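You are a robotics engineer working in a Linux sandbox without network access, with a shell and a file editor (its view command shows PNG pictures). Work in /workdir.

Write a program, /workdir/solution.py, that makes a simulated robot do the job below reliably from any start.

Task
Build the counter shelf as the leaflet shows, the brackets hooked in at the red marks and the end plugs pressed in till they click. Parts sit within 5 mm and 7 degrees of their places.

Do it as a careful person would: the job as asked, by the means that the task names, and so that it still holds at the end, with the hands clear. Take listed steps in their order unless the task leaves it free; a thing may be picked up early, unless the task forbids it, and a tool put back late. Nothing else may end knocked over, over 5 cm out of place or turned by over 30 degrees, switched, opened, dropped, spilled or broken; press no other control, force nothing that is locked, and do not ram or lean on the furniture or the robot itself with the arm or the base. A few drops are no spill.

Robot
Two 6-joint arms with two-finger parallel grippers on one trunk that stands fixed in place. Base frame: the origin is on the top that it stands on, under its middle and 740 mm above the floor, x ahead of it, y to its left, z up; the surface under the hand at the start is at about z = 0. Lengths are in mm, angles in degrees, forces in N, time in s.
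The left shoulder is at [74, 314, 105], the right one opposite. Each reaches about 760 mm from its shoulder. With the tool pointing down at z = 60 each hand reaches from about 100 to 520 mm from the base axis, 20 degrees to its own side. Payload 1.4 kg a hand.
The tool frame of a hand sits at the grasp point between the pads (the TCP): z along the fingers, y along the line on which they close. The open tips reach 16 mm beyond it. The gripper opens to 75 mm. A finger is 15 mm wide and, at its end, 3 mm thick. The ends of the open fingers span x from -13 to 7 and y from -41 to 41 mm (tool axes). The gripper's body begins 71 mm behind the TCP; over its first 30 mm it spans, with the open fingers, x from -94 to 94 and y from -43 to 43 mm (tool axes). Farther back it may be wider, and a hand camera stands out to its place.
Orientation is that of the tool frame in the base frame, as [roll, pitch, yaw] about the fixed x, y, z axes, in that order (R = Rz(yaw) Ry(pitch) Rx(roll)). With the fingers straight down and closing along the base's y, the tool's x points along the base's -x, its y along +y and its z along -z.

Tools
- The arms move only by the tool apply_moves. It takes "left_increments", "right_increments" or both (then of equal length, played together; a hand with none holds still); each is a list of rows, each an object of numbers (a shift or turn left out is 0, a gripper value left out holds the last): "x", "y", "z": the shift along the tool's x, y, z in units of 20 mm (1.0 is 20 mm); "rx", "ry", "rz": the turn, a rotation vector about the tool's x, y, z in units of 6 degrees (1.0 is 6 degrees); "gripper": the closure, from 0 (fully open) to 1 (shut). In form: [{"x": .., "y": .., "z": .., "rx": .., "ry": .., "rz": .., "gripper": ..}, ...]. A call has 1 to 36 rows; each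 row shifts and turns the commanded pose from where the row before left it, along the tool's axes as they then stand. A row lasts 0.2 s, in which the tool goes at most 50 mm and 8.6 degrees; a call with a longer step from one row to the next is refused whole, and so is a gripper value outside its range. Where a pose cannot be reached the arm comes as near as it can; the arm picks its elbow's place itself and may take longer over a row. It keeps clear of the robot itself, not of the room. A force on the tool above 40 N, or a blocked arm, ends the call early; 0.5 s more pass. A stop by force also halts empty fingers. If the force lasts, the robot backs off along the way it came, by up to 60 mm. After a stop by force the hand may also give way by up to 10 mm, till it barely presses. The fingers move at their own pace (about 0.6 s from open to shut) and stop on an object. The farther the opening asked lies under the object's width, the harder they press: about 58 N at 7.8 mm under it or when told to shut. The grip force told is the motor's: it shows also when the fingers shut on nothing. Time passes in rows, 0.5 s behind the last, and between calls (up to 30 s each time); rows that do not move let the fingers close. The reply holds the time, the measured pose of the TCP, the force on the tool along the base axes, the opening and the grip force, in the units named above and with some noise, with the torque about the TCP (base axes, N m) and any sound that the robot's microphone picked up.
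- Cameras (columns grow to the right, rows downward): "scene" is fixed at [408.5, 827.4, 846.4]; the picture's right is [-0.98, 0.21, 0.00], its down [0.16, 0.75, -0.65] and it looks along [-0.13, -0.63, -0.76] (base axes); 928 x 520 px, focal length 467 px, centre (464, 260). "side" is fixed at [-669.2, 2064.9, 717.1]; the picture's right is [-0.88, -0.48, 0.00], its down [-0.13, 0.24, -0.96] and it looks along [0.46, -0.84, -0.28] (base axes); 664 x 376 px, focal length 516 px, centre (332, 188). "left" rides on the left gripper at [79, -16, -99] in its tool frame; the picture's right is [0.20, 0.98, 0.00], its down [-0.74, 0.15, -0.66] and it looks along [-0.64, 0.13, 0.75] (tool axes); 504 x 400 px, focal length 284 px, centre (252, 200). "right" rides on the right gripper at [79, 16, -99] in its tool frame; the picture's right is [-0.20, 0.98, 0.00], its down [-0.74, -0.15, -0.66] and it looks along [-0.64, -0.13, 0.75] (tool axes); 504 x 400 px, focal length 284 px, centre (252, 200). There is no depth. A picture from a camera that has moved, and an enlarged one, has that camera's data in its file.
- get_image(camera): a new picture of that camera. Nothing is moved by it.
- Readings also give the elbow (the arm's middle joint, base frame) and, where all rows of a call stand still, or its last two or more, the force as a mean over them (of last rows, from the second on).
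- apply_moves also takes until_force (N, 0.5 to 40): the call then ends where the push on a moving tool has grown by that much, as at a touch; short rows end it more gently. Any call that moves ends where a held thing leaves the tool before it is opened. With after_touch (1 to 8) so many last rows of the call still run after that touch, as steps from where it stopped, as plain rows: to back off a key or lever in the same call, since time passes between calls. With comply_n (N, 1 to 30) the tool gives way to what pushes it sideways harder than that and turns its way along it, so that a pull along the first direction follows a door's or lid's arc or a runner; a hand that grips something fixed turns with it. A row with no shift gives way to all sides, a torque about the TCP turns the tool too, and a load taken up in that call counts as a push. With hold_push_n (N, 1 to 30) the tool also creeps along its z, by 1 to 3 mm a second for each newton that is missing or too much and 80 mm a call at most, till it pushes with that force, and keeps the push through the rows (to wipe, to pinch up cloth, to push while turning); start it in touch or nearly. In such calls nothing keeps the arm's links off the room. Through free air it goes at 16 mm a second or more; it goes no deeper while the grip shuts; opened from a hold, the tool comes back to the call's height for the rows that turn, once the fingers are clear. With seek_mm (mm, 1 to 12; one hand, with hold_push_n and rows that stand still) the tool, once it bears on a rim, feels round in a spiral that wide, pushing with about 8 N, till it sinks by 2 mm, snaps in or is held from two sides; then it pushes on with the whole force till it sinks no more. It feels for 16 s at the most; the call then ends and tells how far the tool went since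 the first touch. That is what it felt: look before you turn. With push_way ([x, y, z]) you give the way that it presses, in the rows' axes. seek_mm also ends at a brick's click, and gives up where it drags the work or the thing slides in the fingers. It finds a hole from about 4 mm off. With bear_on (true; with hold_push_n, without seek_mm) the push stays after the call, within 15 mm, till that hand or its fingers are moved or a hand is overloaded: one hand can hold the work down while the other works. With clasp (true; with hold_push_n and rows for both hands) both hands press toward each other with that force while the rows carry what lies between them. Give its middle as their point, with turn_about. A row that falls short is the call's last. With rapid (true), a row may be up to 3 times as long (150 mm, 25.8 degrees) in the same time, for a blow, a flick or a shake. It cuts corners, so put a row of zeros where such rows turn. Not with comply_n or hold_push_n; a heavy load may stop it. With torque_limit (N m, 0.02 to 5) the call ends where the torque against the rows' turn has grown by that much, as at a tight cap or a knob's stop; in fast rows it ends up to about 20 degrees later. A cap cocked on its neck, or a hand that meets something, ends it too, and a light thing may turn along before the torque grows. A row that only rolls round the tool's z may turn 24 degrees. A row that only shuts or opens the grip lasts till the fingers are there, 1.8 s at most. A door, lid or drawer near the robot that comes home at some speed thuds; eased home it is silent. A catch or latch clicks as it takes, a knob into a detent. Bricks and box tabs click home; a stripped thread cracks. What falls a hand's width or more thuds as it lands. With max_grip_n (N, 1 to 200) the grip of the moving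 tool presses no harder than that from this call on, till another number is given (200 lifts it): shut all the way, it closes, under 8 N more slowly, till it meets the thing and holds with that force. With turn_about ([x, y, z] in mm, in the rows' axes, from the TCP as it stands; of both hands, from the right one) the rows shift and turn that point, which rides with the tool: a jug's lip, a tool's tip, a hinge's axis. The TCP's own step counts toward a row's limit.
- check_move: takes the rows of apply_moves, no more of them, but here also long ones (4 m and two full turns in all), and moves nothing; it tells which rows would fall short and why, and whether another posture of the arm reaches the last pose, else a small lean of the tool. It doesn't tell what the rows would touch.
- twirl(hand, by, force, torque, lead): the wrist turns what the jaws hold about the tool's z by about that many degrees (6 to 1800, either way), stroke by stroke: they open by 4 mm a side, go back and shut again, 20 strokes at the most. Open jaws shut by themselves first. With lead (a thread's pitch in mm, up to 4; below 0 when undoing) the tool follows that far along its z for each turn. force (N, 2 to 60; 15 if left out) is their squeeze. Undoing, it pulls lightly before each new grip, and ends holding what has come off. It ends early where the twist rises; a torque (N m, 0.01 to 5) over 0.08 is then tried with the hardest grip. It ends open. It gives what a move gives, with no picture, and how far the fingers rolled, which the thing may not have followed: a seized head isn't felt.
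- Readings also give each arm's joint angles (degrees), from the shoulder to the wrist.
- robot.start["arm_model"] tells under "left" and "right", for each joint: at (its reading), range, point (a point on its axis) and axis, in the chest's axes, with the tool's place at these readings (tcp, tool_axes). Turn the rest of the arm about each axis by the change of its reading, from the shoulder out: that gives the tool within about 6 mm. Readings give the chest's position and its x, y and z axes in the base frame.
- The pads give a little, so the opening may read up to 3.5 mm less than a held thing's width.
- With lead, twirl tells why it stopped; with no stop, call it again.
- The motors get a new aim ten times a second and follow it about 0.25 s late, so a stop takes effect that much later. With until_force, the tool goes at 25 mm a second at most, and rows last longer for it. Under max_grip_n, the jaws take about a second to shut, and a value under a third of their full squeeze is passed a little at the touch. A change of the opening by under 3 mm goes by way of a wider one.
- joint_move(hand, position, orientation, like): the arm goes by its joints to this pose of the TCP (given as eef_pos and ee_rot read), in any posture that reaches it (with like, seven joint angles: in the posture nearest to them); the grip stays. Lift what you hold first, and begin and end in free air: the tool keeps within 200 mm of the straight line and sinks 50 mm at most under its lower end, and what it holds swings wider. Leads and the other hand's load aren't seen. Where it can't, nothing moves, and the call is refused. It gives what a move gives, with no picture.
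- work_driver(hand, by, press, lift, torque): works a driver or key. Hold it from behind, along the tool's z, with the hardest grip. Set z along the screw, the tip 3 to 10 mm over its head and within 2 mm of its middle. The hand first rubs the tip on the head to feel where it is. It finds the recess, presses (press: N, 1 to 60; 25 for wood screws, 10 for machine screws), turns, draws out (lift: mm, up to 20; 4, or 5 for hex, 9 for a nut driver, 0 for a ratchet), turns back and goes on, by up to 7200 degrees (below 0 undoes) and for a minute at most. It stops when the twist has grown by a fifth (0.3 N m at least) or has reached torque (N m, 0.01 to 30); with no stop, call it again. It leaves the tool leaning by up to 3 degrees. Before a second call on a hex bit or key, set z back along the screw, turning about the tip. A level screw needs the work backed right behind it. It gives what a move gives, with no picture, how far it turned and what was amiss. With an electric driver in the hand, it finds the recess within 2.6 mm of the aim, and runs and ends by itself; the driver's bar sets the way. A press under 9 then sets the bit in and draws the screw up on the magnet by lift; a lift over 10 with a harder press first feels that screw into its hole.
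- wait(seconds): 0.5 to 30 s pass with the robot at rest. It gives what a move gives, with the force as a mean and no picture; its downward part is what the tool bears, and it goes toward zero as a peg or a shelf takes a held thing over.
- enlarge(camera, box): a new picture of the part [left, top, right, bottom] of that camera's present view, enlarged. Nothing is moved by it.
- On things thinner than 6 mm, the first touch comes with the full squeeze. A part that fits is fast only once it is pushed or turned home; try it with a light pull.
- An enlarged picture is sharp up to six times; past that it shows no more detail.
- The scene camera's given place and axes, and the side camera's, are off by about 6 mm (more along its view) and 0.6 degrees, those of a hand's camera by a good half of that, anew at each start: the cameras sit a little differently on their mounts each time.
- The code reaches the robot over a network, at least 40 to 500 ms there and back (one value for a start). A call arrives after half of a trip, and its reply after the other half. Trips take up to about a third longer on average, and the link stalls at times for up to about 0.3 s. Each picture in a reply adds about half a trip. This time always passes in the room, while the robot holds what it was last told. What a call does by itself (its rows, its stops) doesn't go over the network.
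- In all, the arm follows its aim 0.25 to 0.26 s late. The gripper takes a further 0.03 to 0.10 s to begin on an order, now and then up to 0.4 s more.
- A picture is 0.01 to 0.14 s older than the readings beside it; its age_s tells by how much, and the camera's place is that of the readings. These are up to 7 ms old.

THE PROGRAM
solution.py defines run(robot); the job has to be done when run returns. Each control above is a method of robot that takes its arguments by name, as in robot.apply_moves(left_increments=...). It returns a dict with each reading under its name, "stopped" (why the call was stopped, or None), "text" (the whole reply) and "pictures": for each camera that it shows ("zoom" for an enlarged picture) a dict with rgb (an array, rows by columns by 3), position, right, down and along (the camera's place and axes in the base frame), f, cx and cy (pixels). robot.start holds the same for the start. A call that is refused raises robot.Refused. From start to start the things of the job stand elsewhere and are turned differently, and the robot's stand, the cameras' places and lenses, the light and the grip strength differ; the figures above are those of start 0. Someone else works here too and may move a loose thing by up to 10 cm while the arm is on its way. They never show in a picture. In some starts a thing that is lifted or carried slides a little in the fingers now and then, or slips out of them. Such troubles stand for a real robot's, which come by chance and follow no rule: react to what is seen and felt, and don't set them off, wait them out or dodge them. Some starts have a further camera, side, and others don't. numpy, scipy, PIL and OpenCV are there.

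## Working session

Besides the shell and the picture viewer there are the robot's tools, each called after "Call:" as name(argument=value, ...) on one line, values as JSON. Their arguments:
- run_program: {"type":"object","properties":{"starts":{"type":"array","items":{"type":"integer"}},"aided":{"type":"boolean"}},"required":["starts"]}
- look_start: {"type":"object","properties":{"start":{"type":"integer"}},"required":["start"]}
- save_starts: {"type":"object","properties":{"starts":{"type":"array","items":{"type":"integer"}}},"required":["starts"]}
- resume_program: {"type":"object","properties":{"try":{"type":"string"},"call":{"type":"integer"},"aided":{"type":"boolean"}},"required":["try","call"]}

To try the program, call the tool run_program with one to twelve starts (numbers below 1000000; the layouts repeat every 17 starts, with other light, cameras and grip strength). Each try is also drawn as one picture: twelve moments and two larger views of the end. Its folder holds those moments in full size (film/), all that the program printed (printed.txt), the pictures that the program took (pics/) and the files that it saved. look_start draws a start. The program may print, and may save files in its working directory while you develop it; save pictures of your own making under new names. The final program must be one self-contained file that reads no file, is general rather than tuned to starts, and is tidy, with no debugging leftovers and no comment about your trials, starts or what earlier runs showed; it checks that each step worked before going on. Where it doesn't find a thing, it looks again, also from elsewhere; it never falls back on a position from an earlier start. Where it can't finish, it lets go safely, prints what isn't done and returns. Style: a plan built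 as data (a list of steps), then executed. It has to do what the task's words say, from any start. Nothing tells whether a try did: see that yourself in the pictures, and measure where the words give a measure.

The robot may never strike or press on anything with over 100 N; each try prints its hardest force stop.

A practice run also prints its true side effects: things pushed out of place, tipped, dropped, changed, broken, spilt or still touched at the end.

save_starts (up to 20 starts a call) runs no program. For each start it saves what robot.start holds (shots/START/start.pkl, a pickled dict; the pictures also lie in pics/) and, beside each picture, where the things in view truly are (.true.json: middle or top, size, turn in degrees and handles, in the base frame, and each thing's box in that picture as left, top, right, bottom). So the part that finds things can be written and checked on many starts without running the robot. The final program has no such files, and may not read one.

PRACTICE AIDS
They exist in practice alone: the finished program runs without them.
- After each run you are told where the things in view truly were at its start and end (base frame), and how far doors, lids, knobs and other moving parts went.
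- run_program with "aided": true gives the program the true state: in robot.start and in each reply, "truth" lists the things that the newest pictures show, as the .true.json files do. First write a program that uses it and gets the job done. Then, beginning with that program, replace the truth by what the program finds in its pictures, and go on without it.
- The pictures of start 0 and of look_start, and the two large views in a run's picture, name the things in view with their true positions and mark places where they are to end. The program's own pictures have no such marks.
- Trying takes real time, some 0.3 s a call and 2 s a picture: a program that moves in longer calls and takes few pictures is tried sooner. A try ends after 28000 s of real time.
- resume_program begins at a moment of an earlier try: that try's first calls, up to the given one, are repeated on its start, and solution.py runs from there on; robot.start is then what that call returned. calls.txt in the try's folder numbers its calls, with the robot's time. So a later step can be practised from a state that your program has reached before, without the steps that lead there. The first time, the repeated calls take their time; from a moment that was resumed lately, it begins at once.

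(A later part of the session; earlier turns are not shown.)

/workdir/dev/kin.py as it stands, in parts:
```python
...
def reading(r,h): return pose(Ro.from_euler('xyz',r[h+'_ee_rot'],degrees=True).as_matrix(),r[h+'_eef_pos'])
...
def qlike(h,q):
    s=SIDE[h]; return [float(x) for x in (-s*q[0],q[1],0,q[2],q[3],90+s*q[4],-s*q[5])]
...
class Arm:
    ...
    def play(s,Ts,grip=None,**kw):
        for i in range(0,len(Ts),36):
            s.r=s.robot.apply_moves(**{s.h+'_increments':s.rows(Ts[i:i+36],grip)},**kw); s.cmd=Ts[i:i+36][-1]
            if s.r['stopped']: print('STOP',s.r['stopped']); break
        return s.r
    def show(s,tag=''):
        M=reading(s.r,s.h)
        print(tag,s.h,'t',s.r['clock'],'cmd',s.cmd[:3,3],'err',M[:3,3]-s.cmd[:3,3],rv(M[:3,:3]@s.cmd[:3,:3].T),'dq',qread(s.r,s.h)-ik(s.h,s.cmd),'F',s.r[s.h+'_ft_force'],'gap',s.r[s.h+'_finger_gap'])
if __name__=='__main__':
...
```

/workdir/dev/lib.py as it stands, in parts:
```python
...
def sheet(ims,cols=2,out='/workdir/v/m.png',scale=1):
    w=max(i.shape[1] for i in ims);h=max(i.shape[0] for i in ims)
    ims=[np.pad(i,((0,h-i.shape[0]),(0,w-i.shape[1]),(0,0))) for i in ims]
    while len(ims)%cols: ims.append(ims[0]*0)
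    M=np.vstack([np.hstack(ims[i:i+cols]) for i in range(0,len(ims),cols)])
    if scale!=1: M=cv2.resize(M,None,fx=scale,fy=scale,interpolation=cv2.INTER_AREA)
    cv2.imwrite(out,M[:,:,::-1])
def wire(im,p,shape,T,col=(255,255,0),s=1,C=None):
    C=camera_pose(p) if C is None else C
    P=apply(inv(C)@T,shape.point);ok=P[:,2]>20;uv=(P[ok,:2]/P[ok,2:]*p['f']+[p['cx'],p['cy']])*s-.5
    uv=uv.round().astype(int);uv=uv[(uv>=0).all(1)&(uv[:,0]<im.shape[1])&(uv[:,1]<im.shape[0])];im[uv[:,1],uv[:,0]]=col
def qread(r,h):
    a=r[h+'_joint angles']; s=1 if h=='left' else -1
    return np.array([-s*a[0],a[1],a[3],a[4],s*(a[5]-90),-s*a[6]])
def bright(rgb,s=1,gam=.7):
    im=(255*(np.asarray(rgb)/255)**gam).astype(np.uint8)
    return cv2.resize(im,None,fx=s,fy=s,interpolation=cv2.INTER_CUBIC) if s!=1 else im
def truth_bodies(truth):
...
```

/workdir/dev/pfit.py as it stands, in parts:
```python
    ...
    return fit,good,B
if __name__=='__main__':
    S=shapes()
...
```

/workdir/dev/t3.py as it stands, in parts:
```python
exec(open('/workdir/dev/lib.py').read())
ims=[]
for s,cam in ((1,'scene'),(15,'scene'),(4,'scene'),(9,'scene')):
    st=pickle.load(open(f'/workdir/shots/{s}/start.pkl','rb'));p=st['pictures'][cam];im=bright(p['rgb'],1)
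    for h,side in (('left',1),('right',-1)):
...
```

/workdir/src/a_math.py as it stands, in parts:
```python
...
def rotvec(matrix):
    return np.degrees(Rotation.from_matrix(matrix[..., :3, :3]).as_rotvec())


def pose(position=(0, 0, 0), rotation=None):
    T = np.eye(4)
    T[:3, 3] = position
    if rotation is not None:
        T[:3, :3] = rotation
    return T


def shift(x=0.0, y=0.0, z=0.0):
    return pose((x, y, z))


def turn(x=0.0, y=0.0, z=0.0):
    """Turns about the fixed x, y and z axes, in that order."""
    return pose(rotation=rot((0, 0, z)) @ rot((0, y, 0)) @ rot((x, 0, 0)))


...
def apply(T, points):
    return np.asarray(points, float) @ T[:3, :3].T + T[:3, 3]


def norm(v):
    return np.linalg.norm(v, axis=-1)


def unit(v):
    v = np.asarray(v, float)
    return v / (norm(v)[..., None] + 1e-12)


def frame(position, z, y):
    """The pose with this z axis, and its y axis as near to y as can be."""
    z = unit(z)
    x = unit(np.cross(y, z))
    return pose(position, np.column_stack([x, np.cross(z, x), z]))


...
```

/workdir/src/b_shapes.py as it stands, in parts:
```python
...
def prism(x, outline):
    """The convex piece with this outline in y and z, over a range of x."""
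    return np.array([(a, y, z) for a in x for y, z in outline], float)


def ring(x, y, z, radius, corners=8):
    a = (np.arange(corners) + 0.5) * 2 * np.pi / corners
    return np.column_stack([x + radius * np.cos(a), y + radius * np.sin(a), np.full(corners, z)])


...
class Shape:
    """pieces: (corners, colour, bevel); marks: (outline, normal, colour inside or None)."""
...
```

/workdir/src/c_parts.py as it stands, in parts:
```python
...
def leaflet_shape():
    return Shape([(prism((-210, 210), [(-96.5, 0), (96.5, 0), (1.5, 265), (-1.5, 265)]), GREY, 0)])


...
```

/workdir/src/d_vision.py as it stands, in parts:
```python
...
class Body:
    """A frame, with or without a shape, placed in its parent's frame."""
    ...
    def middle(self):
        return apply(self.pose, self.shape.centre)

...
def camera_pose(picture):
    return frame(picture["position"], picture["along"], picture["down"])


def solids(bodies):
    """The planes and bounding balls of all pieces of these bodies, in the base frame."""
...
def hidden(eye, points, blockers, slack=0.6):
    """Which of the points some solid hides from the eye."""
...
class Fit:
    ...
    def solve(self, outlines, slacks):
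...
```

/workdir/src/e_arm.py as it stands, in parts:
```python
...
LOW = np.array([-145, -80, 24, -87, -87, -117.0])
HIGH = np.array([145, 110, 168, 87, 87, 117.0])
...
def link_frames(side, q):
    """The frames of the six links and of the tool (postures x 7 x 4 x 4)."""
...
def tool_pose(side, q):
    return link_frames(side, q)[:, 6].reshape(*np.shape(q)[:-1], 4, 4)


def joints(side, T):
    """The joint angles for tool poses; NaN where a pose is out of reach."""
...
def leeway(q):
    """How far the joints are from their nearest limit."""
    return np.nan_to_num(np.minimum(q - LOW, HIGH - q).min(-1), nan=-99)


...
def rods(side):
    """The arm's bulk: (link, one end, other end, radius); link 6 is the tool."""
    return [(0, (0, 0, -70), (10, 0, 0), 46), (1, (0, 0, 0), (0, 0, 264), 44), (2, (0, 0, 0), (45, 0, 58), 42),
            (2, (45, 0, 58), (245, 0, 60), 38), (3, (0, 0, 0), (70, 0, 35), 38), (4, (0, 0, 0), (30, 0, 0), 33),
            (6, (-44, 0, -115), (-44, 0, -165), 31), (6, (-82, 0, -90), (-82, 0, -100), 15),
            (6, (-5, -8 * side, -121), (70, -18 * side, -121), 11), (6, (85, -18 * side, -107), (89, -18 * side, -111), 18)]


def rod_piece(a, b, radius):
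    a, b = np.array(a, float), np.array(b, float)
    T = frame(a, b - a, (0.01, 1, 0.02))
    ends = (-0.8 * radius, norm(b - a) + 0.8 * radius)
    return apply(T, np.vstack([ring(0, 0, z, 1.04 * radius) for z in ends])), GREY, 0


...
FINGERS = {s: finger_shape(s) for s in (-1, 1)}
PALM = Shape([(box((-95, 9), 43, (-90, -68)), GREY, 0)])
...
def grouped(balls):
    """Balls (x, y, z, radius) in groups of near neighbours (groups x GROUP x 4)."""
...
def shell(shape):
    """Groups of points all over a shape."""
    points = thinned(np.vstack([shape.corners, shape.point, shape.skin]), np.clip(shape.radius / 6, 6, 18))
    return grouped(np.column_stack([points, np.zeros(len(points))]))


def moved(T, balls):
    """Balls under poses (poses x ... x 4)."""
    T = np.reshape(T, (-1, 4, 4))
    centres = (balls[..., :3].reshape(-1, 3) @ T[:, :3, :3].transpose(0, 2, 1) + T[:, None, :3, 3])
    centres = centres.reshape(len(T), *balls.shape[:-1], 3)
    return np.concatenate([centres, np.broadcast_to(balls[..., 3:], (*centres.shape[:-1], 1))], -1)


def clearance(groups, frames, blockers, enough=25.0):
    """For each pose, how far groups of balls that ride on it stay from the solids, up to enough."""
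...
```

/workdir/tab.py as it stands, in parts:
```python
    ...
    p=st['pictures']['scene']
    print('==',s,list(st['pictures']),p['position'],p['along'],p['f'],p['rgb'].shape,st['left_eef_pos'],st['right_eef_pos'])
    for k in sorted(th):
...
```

View /workdir/v/m.png

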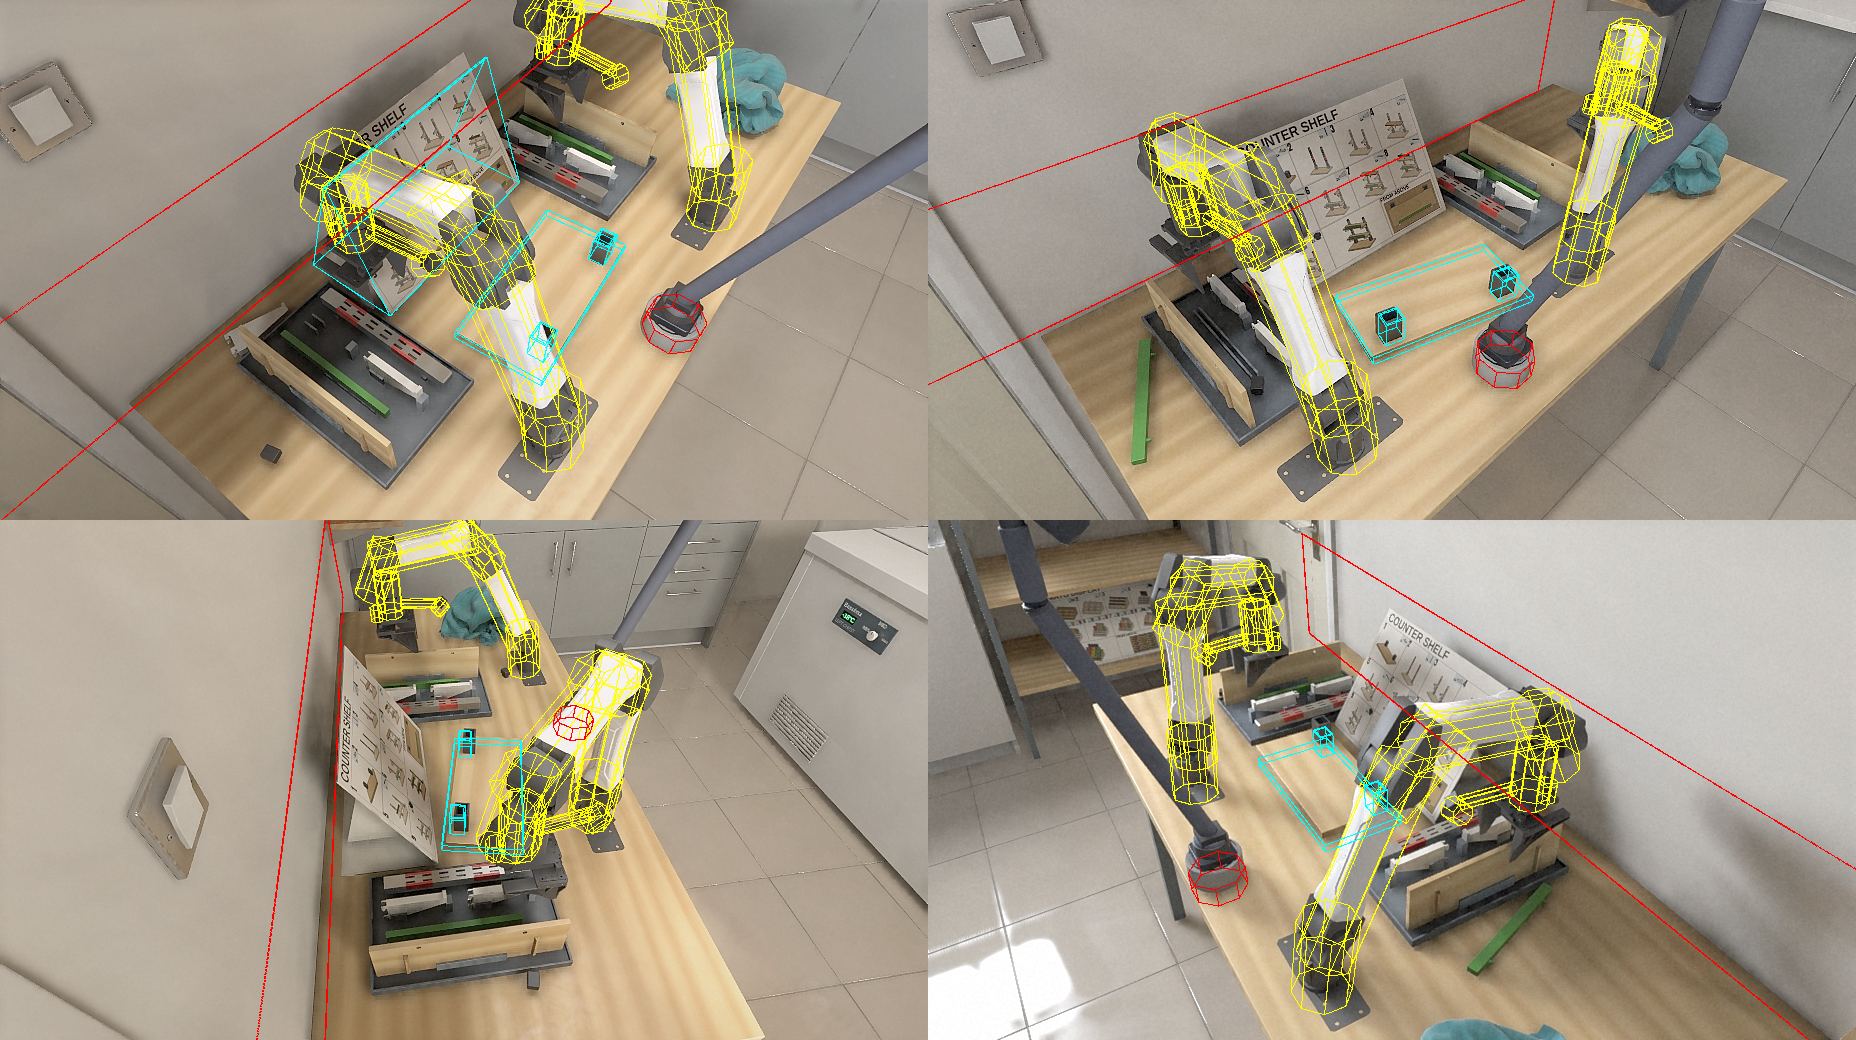

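```bash
cd /workdir && python3 - <<'E'
s=open('src/e_arm.py').read()
s=s.replace("(1, (0, 0, 0), (0, 0, 264), 44), (2, (0, 0, 0), (45, 0, 58), 42),","(1, (0, 0, 0), (0, 0, 264), 44), (2, (0, 0, 0), (55, 0, 55), 50),")
open('src/e_arm.py','w').write(s)
E
cat > src/f_motion.py <<'E'
class Failed(Exception):
    """A step didn't work."""


class Arm:
    """One arm: where it is, where it may go, and the calls that move it."""

    def __init__(self, world, name, side):
        self.world, self.name, self.side = world, name, side
        self.hand = Body(name + " hand", PALM)
        self.fingers = [Body("finger", FINGERS[s], parent=self.hand) for s in (-1, 1)]
        self.links = [Body("link", Shape([rod_piece(*r[1:]) for r in rods(side) if r[0] == k])) for k in range(5)]
        self.wrist = Body("link", Shape([rod_piece(*r[1:]) for r in rods(side) if r[0] == 6]), parent=self.hand)
        self.balls = {}
        for link, a, b, radius in rods(side)[1:]:
            centres = np.linspace(a, b, 2 + int(norm(np.subtract(a, b)) / (0.8 * radius)))
            self.balls.setdefault(link, []).extend([*c, radius] for c in centres)
        self.balls = {link: grouped(np.array(balls, float)) for link, balls in self.balls.items()}
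        self.held, self.offset = None, np.zeros(6)
        start = world.robot.start
        self.read(start)
        self.command = self.reading
        self.camera = Body("camera", None, inv(self.reading) @ camera_pose(start["pictures"][name]), self.hand)

    def read(self, reply):
        roll, pitch, yaw = reply[self.name + "_ee_rot"]
        self.reading = shift(*reply[self.name + "_eef_pos"]) @ turn(roll, pitch, yaw)
        told, exact = reply[self.name + "_joint angles"], joints(self.side, self.reading)
        told = np.array([-self.side * told[0], told[1], told[3], told[4], self.side * (told[5] - 90), -self.side * told[6]])
        self.motors = exact if abs(exact - told).max() < 0.3 else told
        self.gap, self.force = reply[self.name + "_finger_gap"], np.array(reply[self.name + "_ft_force"])
        frames = link_frames(self.side, self.q)[0]
        for link, T in zip(self.links, frames):
            link.local = T
        self.hand.local = frames[6]
        for finger, s in zip(self.fingers, (-1, 1)):
            finger.local = shift(y=s * self.gap / 2)

    @property
    def q(self):
        return self.motors + self.offset

    @property
    def bodies(self):
        return [self.hand, self.wrist, *self.fingers, *self.links]

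    def hand_balls(self, gap):
        fingers = [moved(shift(y=s * gap / 2), shell(FINGERS[s]))[0] for s in (-1, 1)]
        return np.vstack([self.balls[6], shell(PALM), *fingers])

    def room(self, q, blockers, gap=None, load=None):
        """How far the arm, with a load (groups of balls in the tool frame), stays from the solids and from itself."""
        frames = link_frames(self.side, q)
        hand = self.hand_balls(self.gap if gap is None else gap)
        hand = hand if load is None else np.vstack([hand, load])
        rooms = [clearance(hand, frames[:, 6], blockers)]
        rooms += [clearance(self.balls[k], frames[:, k], blockers) for k in range(1, 5)]
        rooms += [clearance(hand, np.linalg.solve(frames[:, k], frames[:, 6]), (link.shape.planes, None)) + 8
                  for k, link in enumerate(self.links[:3])]
        return np.min(rooms, 0)

    def load(self):
        return moved(self.held.local, shell(self.held.shape))[0] if self.held else None

    def sweep(self, a, b):
        """About how far (mm) the fastest point of the arm goes between postures."""
        return norm((b - a) * (8, 8, 6, 4.5, 3.5, 3.5 if self.held else 2))

    def route(self, goal, margin=14):
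        """Postures from the present one to the goal, joined by free straight stretches."""
        blockers, load, start = self.world.blockers(self), self.load(), self.q
        ends = self.room([start, goal], blockers, load=load)

        def free(a, b):
            q = np.linspace(a, b, 2 + int(self.sweep(a, b) / 12))[1:]
            need = np.minimum(margin, np.minimum(ends[0] + 0.1 * self.sweep(q, start), ends[1] + 0.1 * self.sweep(q, goal)) - 1.5)
            near_base = np.isnan(joints(self.side, tool_pose(self.side, q))[:, 1])
            return q[:np.append((self.room(q, blockers, load=load) < need) | near_base, True).argmax()], len(q)

        def joined(a, b):
            q, count = free(a, b)
            return len(q) == count

        if joined(start, goal):
            return [start, goal]
        trees = [[[start]], [[goal]]]
        for attempt in range(500):
            target = start + RANDOM.random() * (goal - start) + (0, -15, -10, 0, 0, 0)
            target = np.clip(target + RANDOM.standard_normal(6) * (15 + attempt / 10), LOW + 4, HIGH - 4)
            found = []
            for tree in (trees if attempt % 2 else trees[::-1]):
                branch = tree[self.sweep(np.array([b[-1] for b in tree]), target).argmin()]
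                q, count = free(branch[-1], target)
                if not len(q):
                    break
                tree += [branch + [p] for p in q[::-1][::10]][::-1]
                found.append(len(q) == count)
                target = q[-1]
            if found[1:] == [True]:
                break
        else:
            raise Failed(f"no free way for the {self.name} arm")
        path = trees[0][-1] + trees[1][-1][-2::-1]
        for _ in range(14):
            i, j = sorted(RANDOM.integers(len(path) - 1, size=2))
            a, b = (path[k] + RANDOM.random() * (path[k + 1] - path[k]) for k in (i, j))
            if i < j and joined(a, b):
                path = path[:i + 1] + [a, b] + path[j + 1:]
        return path

    def paced(self, path, mm=40.0, degrees=8.0):
        """One posture for each row along a path, easing in and out."""
        q = np.vstack([np.linspace(a, b, 2 + int(self.sweep(a, b) / 6)) for a, b in zip(path, path[1:])])
        T = tool_pose(self.side, q)
        turned = norm(rotvec(T[1:, :3, :3] @ T[:-1, :3, :3].transpose(0, 2, 1)))
        steps = np.max([norm(np.diff(T[:, :3, 3], axis=0)) / mm, turned / degrees, abs(np.diff(q, axis=0)).max(1) / 11], 0)
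        done = np.r_[0, np.cumsum(steps + 1e-9)]
        pace = np.ones(max(1, int(np.ceil(done[-1] + 0.8))))
        pace[[0, -1]] = 0.6
        return np.column_stack([np.interp(np.cumsum(pace) / pace.sum() * done[-1], done, column) for column in q.T])

    def rows(self, postures, grip=None):
        """The rows that command these motor angles, one after the other."""
        rows = []
        for T in tool_pose(self.side, np.clip(postures, LOW - 0.8, HIGH + 0.8)):
            step, self.command = inv(self.command) @ T, T
            rows.append(dict(zip(("x", "y", "z", "rx", "ry", "rz"), np.r_[step[:3, 3] / 20, rotvec(step) / 6].tolist())))
            if grip is not None:
                rows[-1]["gripper"] = grip
        return rows

    def play(self, postures, grip=None, **options):
        for k in range(0, len(postures), 36):
            reply = self.world.call("apply_moves", **{self.name + "_increments": self.rows(postures[k:k + 36], grip)}, **options)
            if reply["stopped"]:
                self.command = self.reading
                raise Failed(reply["stopped"])

    def go(self, goal):
        path = [q - self.offset for q in self.route(goal)]
        path[0] = joints(self.side, self.command)
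        self.play(self.paced(path))


E
cat > dev/world0.py <<'E'
class World:
    def __init__(s,robot):
        s.robot=robot;s.arms=[];s.arms=[Arm(s,'left',1),Arm(s,'right',-1)];s.things=[]
        P=[(box((-80,640),900,(-40,0)),WOOD,0),(box((625,700),900,(0,900)),GREY,0),(np.vstack([ring(0,0,z,54) for z in (0,75)]),GREY,0),rod_piece((0,0,80),(-130,0,500),32)]
        s.room=Body('room',Shape(P))
    def call(s,name,**k):
        r=getattr(s.robot,name)(**k);s.reply=r
        if 'left_eef_pos' in r:
            for a in s.arms: a.read(r)
        return r
    def blockers(s,arm,without=()):
        return solids([s.room]+[b for b in s.things if b not in without and b is not arm.held]+[b for a in s.arms if a is not arm for b in a.bodies])
E
cat > solution.py <<'E'
exec(open('/workdir/dev/lib.py').read());exec(open('/workdir/dev/world0.py').read())
def run(robot):
    start=int(os.getcwd().split('start')[-1])
    W=World(robot);W.things=truth_bodies(json.load(open(f'/workdir/shots/truth{start%17}.json')))
    rnd=np.random.default_rng(start);log=[]
    def shot(cam,box=None,tag=''):
        if box is None: r=W.call('get_image',camera=cam);p=r['pictures'][cam]
        else: p=W.call('enlarge',camera=cam,box=[int(b) for b in box])['pictures']['zoom']
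        log.append(dict(cam=cam,tag=tag,zoom=box is not None,pic={**p,'rgb':cv2.imencode('.png',p['rgb'])[1]},motors=[a.motors for a in W.arms],reading=[a.reading for a in W.arms],cmd=[a.command for a in W.arms],gap=[a.gap for a in W.arms],force=[a.force for a in W.arms]))
        return p
    for a in W.arms:
        T=a.hand.pose.copy();T[2,3]=165;a.play(a.paced([a.q,joints(a.side,T)]))
        a.go(np.array([a.q[0],-50,40,80,0,0]))
        print(W.call('joint_move',hand=a.name,position=a.command[:3,3].tolist(),orientation=Rotation.from_matrix(a.command[:3,:3]).as_euler('xyz',degrees=True).tolist())['text'][:200])
    shot('scene')
    for u in (0,300,600):
        for v in (0,170,340): shot('scene',[u,v,u+320,v+179])
    for a in W.arms:
        home=a.q
        own=[b for b in W.things if (b.middle[1]*a.side>0 and b.name in('upright','bracket','board','rail','plug')) or b.name=='plinth']
        bl=W.blockers(a);n=0
        while n<26:
            b=own[n%len(own)];tg=apply(b.pose,b.shape.point[rnd.integers(len(b.shape.point))]) if b.name!='plinth' else apply(b.pose,(120*rnd.choice([-1,1]),55,60))
            d=unit(rnd.standard_normal((3000,3))*(1,1,.8));d[:,2]=abs(d[:,2]);eye=tg+d*rnd.uniform(130,300,(3000,1))
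            T=np.array([frame(e,tg-e,rnd.standard_normal(3)) for e in eye[:1200]])@inv(a.camera.local)
            q=joints(a.side,T);q=q[leeway(q)>3][:60]
            q=q[a.room(q,bl)>24] if len(q) else q
            q=[x for x in q if not hidden((tool_pose(a.side,x)@a.camera.local)[:3,3],tg[None]+(0,0,3),solids([t for t in W.things if t is not b]))[0]]
            if not len(q): own.remove(b);continue
            t=time.process_time()
            try: a.go(q[0])
            except Failed as e: print(e);n+=1;continue
            q=joints(a.side,a.command);prev=a.motors
            a.play(np.array([q]*2));p=shot(a.name,tag='moved')
            print(n,b.name,q,a.motors-q,round(time.process_time()-t,2))
            if n%2==0:
                a.play(np.array([q+(-1)**k*m for k,m in enumerate((1.8,1.6,1.4,1.2,1,.8,0,0))]),rapid=True);p=shot(a.name,tag='dither')
            c=apply(inv(camera_pose(p)),tg);u=np.clip(p['cx']+p['f']*c[0]/c[2],101,403);v=np.clip(p['cy']+p['f']*c[1]/c[2],81,319)
            shot(a.name,[u-100,v-80,u+100,v+79],'zoom');n+=1
        a.go(home)
    pickle.dump(log,open('log.pkl','wb'))
E
cat > dev/fake.py <<'E'
import numpy as np,pickle,os,sys
sys.path.insert(0,'/workdir/dev');import kin
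from scipy.spatial.transform import Rotation as Ro
class Fake:
    class Refused(Exception): pass
    def __init__(s,n):
        s.start=pickle.load(open(f'/workdir/shots/{n}/start.pkl','rb'));s.T={h:kin.reading(s.start,h) for h in kin.SIDE};s.t=0;s.gap={h:75. for h in kin.SIDE}
    def reply(s,**k):
        r=dict(s.start,stopped=None,text='',clock=s.t)
        for h,T in s.T.items():
            r[h+'_eef_pos']=T[:3,3].tolist();r[h+'_ee_rot']=Ro.from_matrix(T[:3,:3]).as_euler('xyz',degrees=True).tolist();r[h+'_joint angles']=kin.qlike(h,kin.ik(h,T));r[h+'_finger_gap']=s.gap[h]
        r.update(k);return r
    def apply_moves(s,**k):
        n=0
        for h in s.T:
            for row in k.get(h+'_increments',[]):
                p=np.array([row[c] for c in 'xyz'])*20;v=np.array([row['r'+c] for c in 'xyz'])*6;m=3 if k.get('rapid') else 1
                assert np.linalg.norm(p)<50*m and np.linalg.norm(v)<8.6*m,(p,v)
                s.T[h]=s.T[h]@kin.pose(kin.rot(v),p)
                if 'gripper' in row: s.gap[h]=75*(1-row['gripper'])
            n=max(n,len(k.get(h+'_increments',[])))
        assert 0<n<=36
        s.t+=.2*n+.7;return s.reply()
    def joint_move(s,**k): return s.reply()
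    def get_image(s,camera): s.t+=.5;return s.reply()
    def enlarge(s,camera,box): s.t+=.5;return dict(pictures={'zoom':s.start['pictures'][camera]},stopped=None)
if __name__=='__main__':
    n=int(sys.argv[1]);os.makedirs(f'/tmp/start{n}',exist_ok=True);os.chdir(f'/tmp/start{n}')
    g={};exec(open('/workdir/solution.py').read(),g);R=Fake(n);g['run'](R);print('time',R.t)
E
time python3 dev/fake.py 7 | tail -20
```

```text
Traceback (most recent call last):
  File "/workdir/dev/fake.py", line 29, in <module>
    g={};exec(open('/workdir/solution.py').read(),g);R=Fake(n);g['run'](R);print('time',R.t)
                                                               ~~~~~~~~^^^
  File "<string>", line 13, in run
  File "/workdir/src/f_motion.py", line 140, in go
    path = [q - self.offset for q in self.route(goal)]
                                     ~~~~~~~~~~^^^^^^
  File "/workdir/src/f_motion.py", line 102, in route
    raise Failed(f"no free way for the {self.name} arm")
Failed: no free way for the left arm

real	0m2.337s
user	0m2.585s
sys	0m0.151s
```

```bash
cd /workdir && python3 - <<'E'
exec(open('/workdir/dev/lib.py').read())
for q in ([0,-50,40,80,0,0],[0,-60,130,20,0,0],[0,-60,130,60,0,0],[0,-45,120,70,0,0],[0,-70,150,30,0,0],[0,-30,110,80,0,0]):
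    F=link_frames(1,np.array(q,float))[0];print(q,F[2,:3,3],F[3,:3,3],F[4,:3,3],F[6,:3,3],F[6,:3,2],joints(1,F[6]))
E
```

```text
[0, -50, 40, 80, 0, 0] [-122.24  300.    274.8 ] [-223.87  300.    505.65] [-154.33  300.    530.96] [ 16.99 300.   546.5 ] [0.94 0.   0.34] [-180.     12.19   57.17 -139.36    0.   -180.  ]
[0, -60, 130, 20, 0, 0] [-148.63  300.    237.1 ] [ 61.07 300.   377.28] [135.07 300.   377.28] [301.37 300.   333.28] [ 1.  0. -0.] [ 0. nan nan nan  0.  0.]
[0, -60, 130, 60, 0, 0] [-148.63  300.    237.1 ] [ 61.07 300.   377.28] [117.76 300.   329.71] [216.87 300.   189.11] [ 0.77  0.   -0.64] [ 0. nan nan nan  0.  0.]
[0, -45, 120, 70, 0, 0] [-106.68  300.    291.78] [114.45 300.   413.14] [156.89 300.   352.53] [216.23 300.   191.06] [ 0.57  0.   -0.82] [  0. -45. 120.  70.   0.   0.]
[0, -70, 150, 30, 0, 0] [-168.08  300.    195.39] [ 62.78 300.   297.03] [132.32 300.   271.72] [273.54 300.   173.49] [ 0.94  0.   -0.34] [ 0. nan nan nan  0.  0.]
[0, -30, 110, 80, 0, 0] [-52.   300.   333.73] [178.86 300.   435.36] [204.17 300.   365.83] [219.7  300.   194.51] [ 0.34  0.   -0.94] [  0. -30. 110.  80.   0.   0.]
```

```bash
cd /workdir && sed -i 's/a.go(np.array(\[a.q\[0\],-50,40,80,0,0\]))/a.go(np.array([a.side*30,-35,90,60,0,0]))/' solution.py && time python3 dev/fake.py 7 | tail -20
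```

```text
Traceback (most recent call last):
  File "/workdir/dev/fake.py", line 29, in <module>
    g={};exec(open('/workdir/solution.py').read(),g);R=Fake(n);g['run'](R);print('time',R.t)
                                                               ~~~~~~~~^^^
  File "<string>", line 13, in run
  File "/workdir/src/f_motion.py", line 140, in go
    path = [q - self.offset for q in self.route(goal)]
                                     ~~~~~~~~~~^^^^^^
  File "/workdir/src/f_motion.py", line 102, in route
    raise Failed(f"no free way for the {self.name} arm")
Failed: no free way for the left arm

real	0m2.043s
user	0m2.324s
sys	0m0.108s
```

```bash
cd /workdir && python3 - <<'E'
exec(open('/workdir/dev/lib.py').read());exec(open('/workdir/dev/world0.py').read())
sys.path.insert(0,'dev');from fake import Fake
W=World(Fake(7));W.things=truth_bodies(json.load(open(f'/workdir/shots/truth7.json')))
a=W.arms[0];g=np.array([30,-35,90,60,0,0.]);bl=W.blockers(a)
F=link_frames(1,g)[0];print(F[4,:3,3],F[6,:3,3],joints(1,F[6]))
q=np.linspace(a.q,g,10);t=time.time();print(a.room(q,bl),time.time()-t,joints(1,tool_pose(1,q))[:,1])
E
```

```text
[148.27 350.96 479.76] [262.69 417.02 369.6 ] [ 30. -35.  90.  60.   0.   0.]
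[-15.48   3.52  13.28  12.53  11.69  10.75   9.71   8.58   7.37   6.06] 0.017554521560668945 [ 24.38  17.78  11.19   4.59  -2.01  -8.61 -15.21 -21.8  -28.4  -35.  ]
```

```bash
cd /workdir && python3 - <<'E'
s=open('src/f_motion.py').read()
s=s.replace("""        hand = hand if load is None else np.vstack([hand, load])
        rooms = [clearance(hand, frames[:, 6], blockers)]
        rooms += [clearance(self.balls[k], frames[:, k], blockers) for k in range(1, 5)]
        rooms += [clearance(hand, np.linalg.solve(frames[:, k], frames[:, 6]), (link.shape.planes, None)) + 8
                  for k, link in enumerate(self.links[:3])]
""","""        hand = hand if load is None else np.vstack([hand, load])
        rooms = [clearance(hand, frames[:, 6], blockers)]
        rooms += [clearance(self.balls[k], frames[:, k], blockers) for k in range(1, 5)]
        rooms += [clearance(balls, np.linalg.solve(frames[:, k], frames[:, 6]), (self.links[k].shape.planes, None)) + 8
                  for k, balls in enumerate((hand, hand, load)) if balls is not None]
""")
open('src/f_motion.py','w').write(s)
E
cat > dev/t3.py <<'E'
exec(open('/workdir/dev/lib.py').read())
ims=[]
L=Shape([(prism((-210, 210), [(-96.5, 0), (96.5, 0), (38, 265), (36, 265)]), GREY, 0)])
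for s,cam in ((1,'scene'),(16,'scene'),(7,'scene'),(3,'scene'),(8,'side'),(13,'scene')):
    st=pickle.load(open(f'/workdir/shots/{s}/start.pkl','rb'));p=st['pictures'].get(cam,st['pictures']['scene']);im=bright(p['rgb'],1)
    for b in truth_bodies(json.load(open(f'/workdir/shots/truth{s}.json'))):
        if b.name in('leaflet',): wire(im,p,L,b.pose,(0,255,255))
        if b.name in('plinth',) or b.odd: wire(im,p,b.shape,b.pose,(255,0,255))
    ims.append(im)
sheet(ims)
E
python3 dev/t3.py
```

```text
(no output)
```

View /workdir/v/m.png

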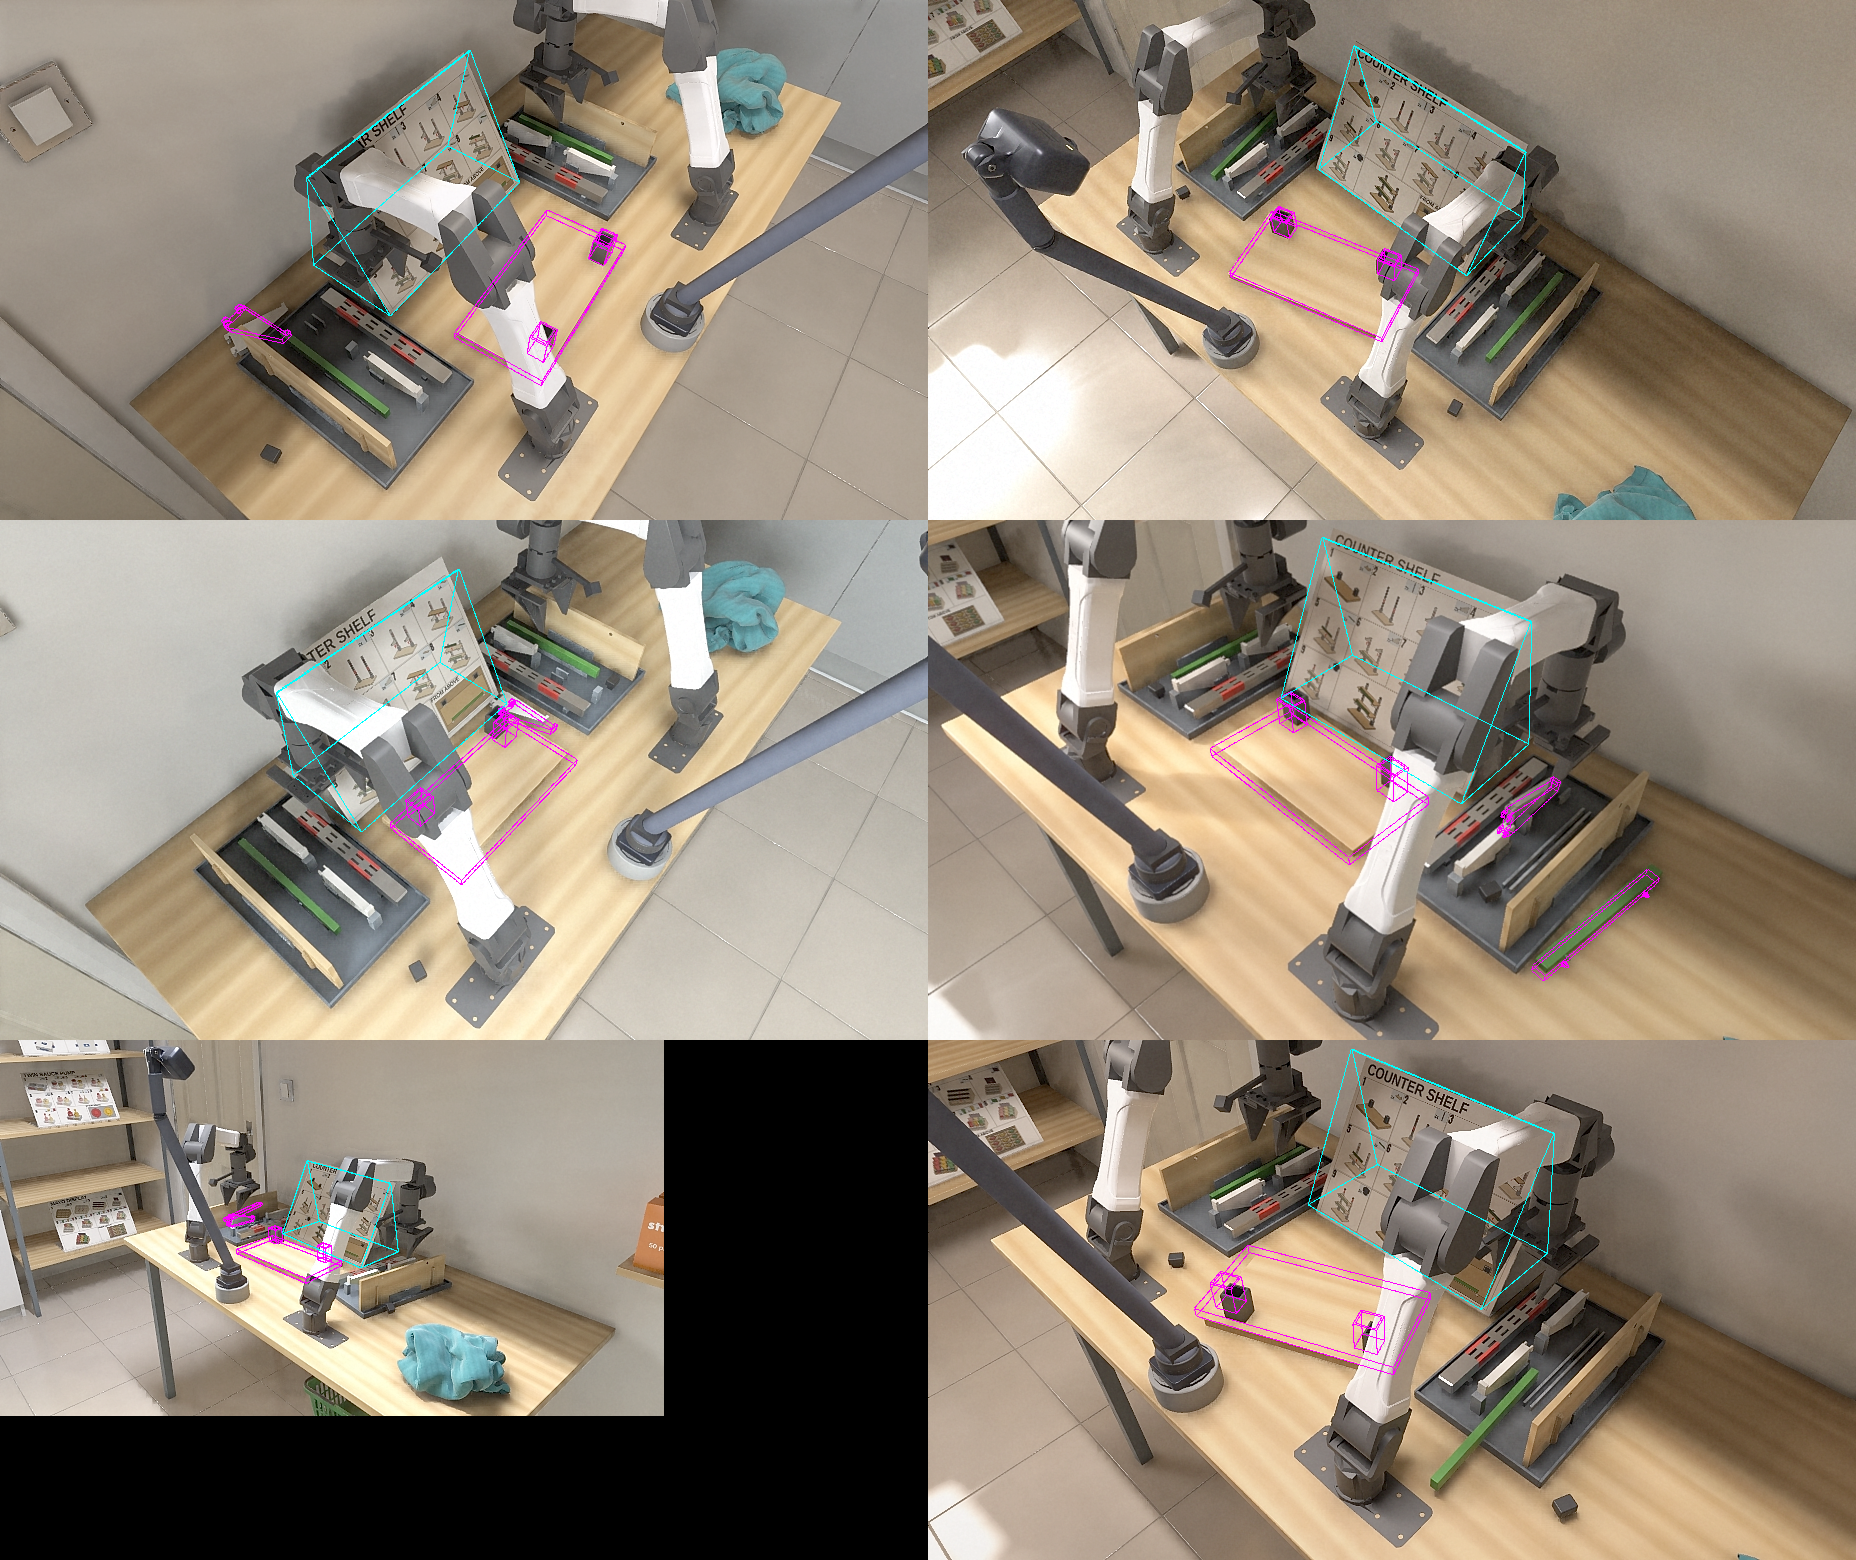

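```bash
cd /workdir && sed -i 's/(1.5, 265), (-1.5, 265)/(39, 265), (37, 265)/' src/c_parts.py && time python3 dev/fake.py 7 | tail -30; python3 dev/fake.py 2 | tail -1;  python3 dev/fake.py 14 | tail -1
```

```text
23 board [  0.56   0.56 104.23  76.59  46.73  39.78] [ 0.  0. -0.  0. -0.  0.] 0.01
24 plinth [-81.68  -6.32 142.26  -9.36  40.86 -95.75] [ 0. -0.  0.  0. -0.  0.] 0.04
25 upright [ -5.08  -8.05 116.38  54.05   3.73 -40.29] [ 0.  0. -0.  0. -0.  0.] 0.04
0 plinth [ 10.52   6.27 124.98  35.38  61.    11.75] [-0. -0.  0.  0.  0. -0.] 0.01
1 upright [  8.13 -18.11 138.22  14.94  20.61  68.6 ] [-0. -0.  0.  0.  0. -0.] 0.01
2 bracket [ 40.21  21.31  86.39  76.16 -32.04 -94.39] [-0. -0.  0. -0.  0. -0.] 0.02
3 bracket [ 34.14   8.37 119.54  30.25 -59.61 -93.45] [-0. -0.  0. -0.  0. -0.] 0.01
4 plug [  0.84 -43.36 130.29  73.98   6.71  84.67] [-0. -0. -0.  0.  0. -0.] 0.03
5 plinth [42.51 40.83 61.64 55.26 49.08 66.87] [-0. -0.  0.  0.  0. -0.] 0.01
6 upright [-4.02 22.93 88.88 64.12 41.63 31.81] [-0.  0. -0.  0. -0. -0.] 0.04
7 bracket [ 32.    11.58 102.07  78.21   3.46  -8.69] [-0. -0.  0.  0. -0. -0.] 0.01
8 bracket [  5.18  18.73  74.6   80.89   3.26 -13.  ] [-0. -0. -0.  0.  0. -0.] 0.01
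9 plug [ 53.41 -26.28 130.95  78.45 -24.68 105.3 ] [-0. -0.  0.  0. -0.  0.] 0.01
10 plinth [ 18.76  -5.39 138.16   8.28  44.14  60.54] [-0. -0.  0.  0.  0. -0.] 0.01
11 upright [ 26.48  11.84  98.07  72.68 -15.46  -8.77] [-0. -0.  0.  0. -0. -0.] 0.04
12 bracket [ 37.35  -5.16 116.49  57.04 -15.61 -96.24] [-0. -0.  0.  0.  0. -0.] 0.01
13 bracket [  7.46  11.39  92.58  64.4  -12.09 -69.26] [-0.  0. -0.  0.  0. -0.] 0.01
14 plug [ -6.47 -42.94 135.36  66.73   7.56  98.68] [-0.  0. -0.  0.  0. -0.] 0.01
15 plinth [ 69.45  43.29  58.9   54.05 -24.35  26.18] [-0. -0.  0. -0.  0. -0.] 0.01
16 upright [  22.83   -0.71   98.99   67.91  -25.78 -100.16] [-0. -0. -0.  0.  0. -0.] 0.01
17 bracket [24.88 20.94 92.44 82.87 13.86 25.02] [-0. -0.  0.  0. -0. -0.] 0.01
18 bracket [ -4.4   -7.41 123.51  29.48  27.9   76.13] [-0.  0. -0.  0.  0. -0.] 0.01
19 bracket [ 11.84 -12.05 125.69  37.97  -3.73  29.2 ] [-0. -0. -0.  0.  0. -0.] 0.01
20 plinth [52.56 25.46 76.15 44.12 25.27 84.77] [-0. -0.  0.  0.  0. -0.] 0.01
21 upright [-21.1   -8.53 121.31  59.09  55.05 106.58] [-0.  0. -0.  0.  0. -0.] 0.01
22 bracket [ 27.6   -7.08 114.88  74.11  10.22 -12.56] [-0. -0. -0.  0.  0. -0.] 0.01
23 bracket [ 35.78  13.32  96.71  78.17 -27.41  43.51] [-0. -0.  0.  0. -0. -0.] 0.01
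24 plinth [ 60.31  -2.12 104.63  66.77 -37.13 -72.38] [-0. -0.  0.  0.  0. -0.] 0.01
25 upright [ 35.77 -16.85 131.85  61.7   -8.01  80.25] [-0. -0.  0.  0.  0. -0.] 0.01
time 388.00000000000057
time 411.20000000000044
time 441.70000000000067
real	0m6.398s
user	0m6.544s
sys	0m0.244s
```

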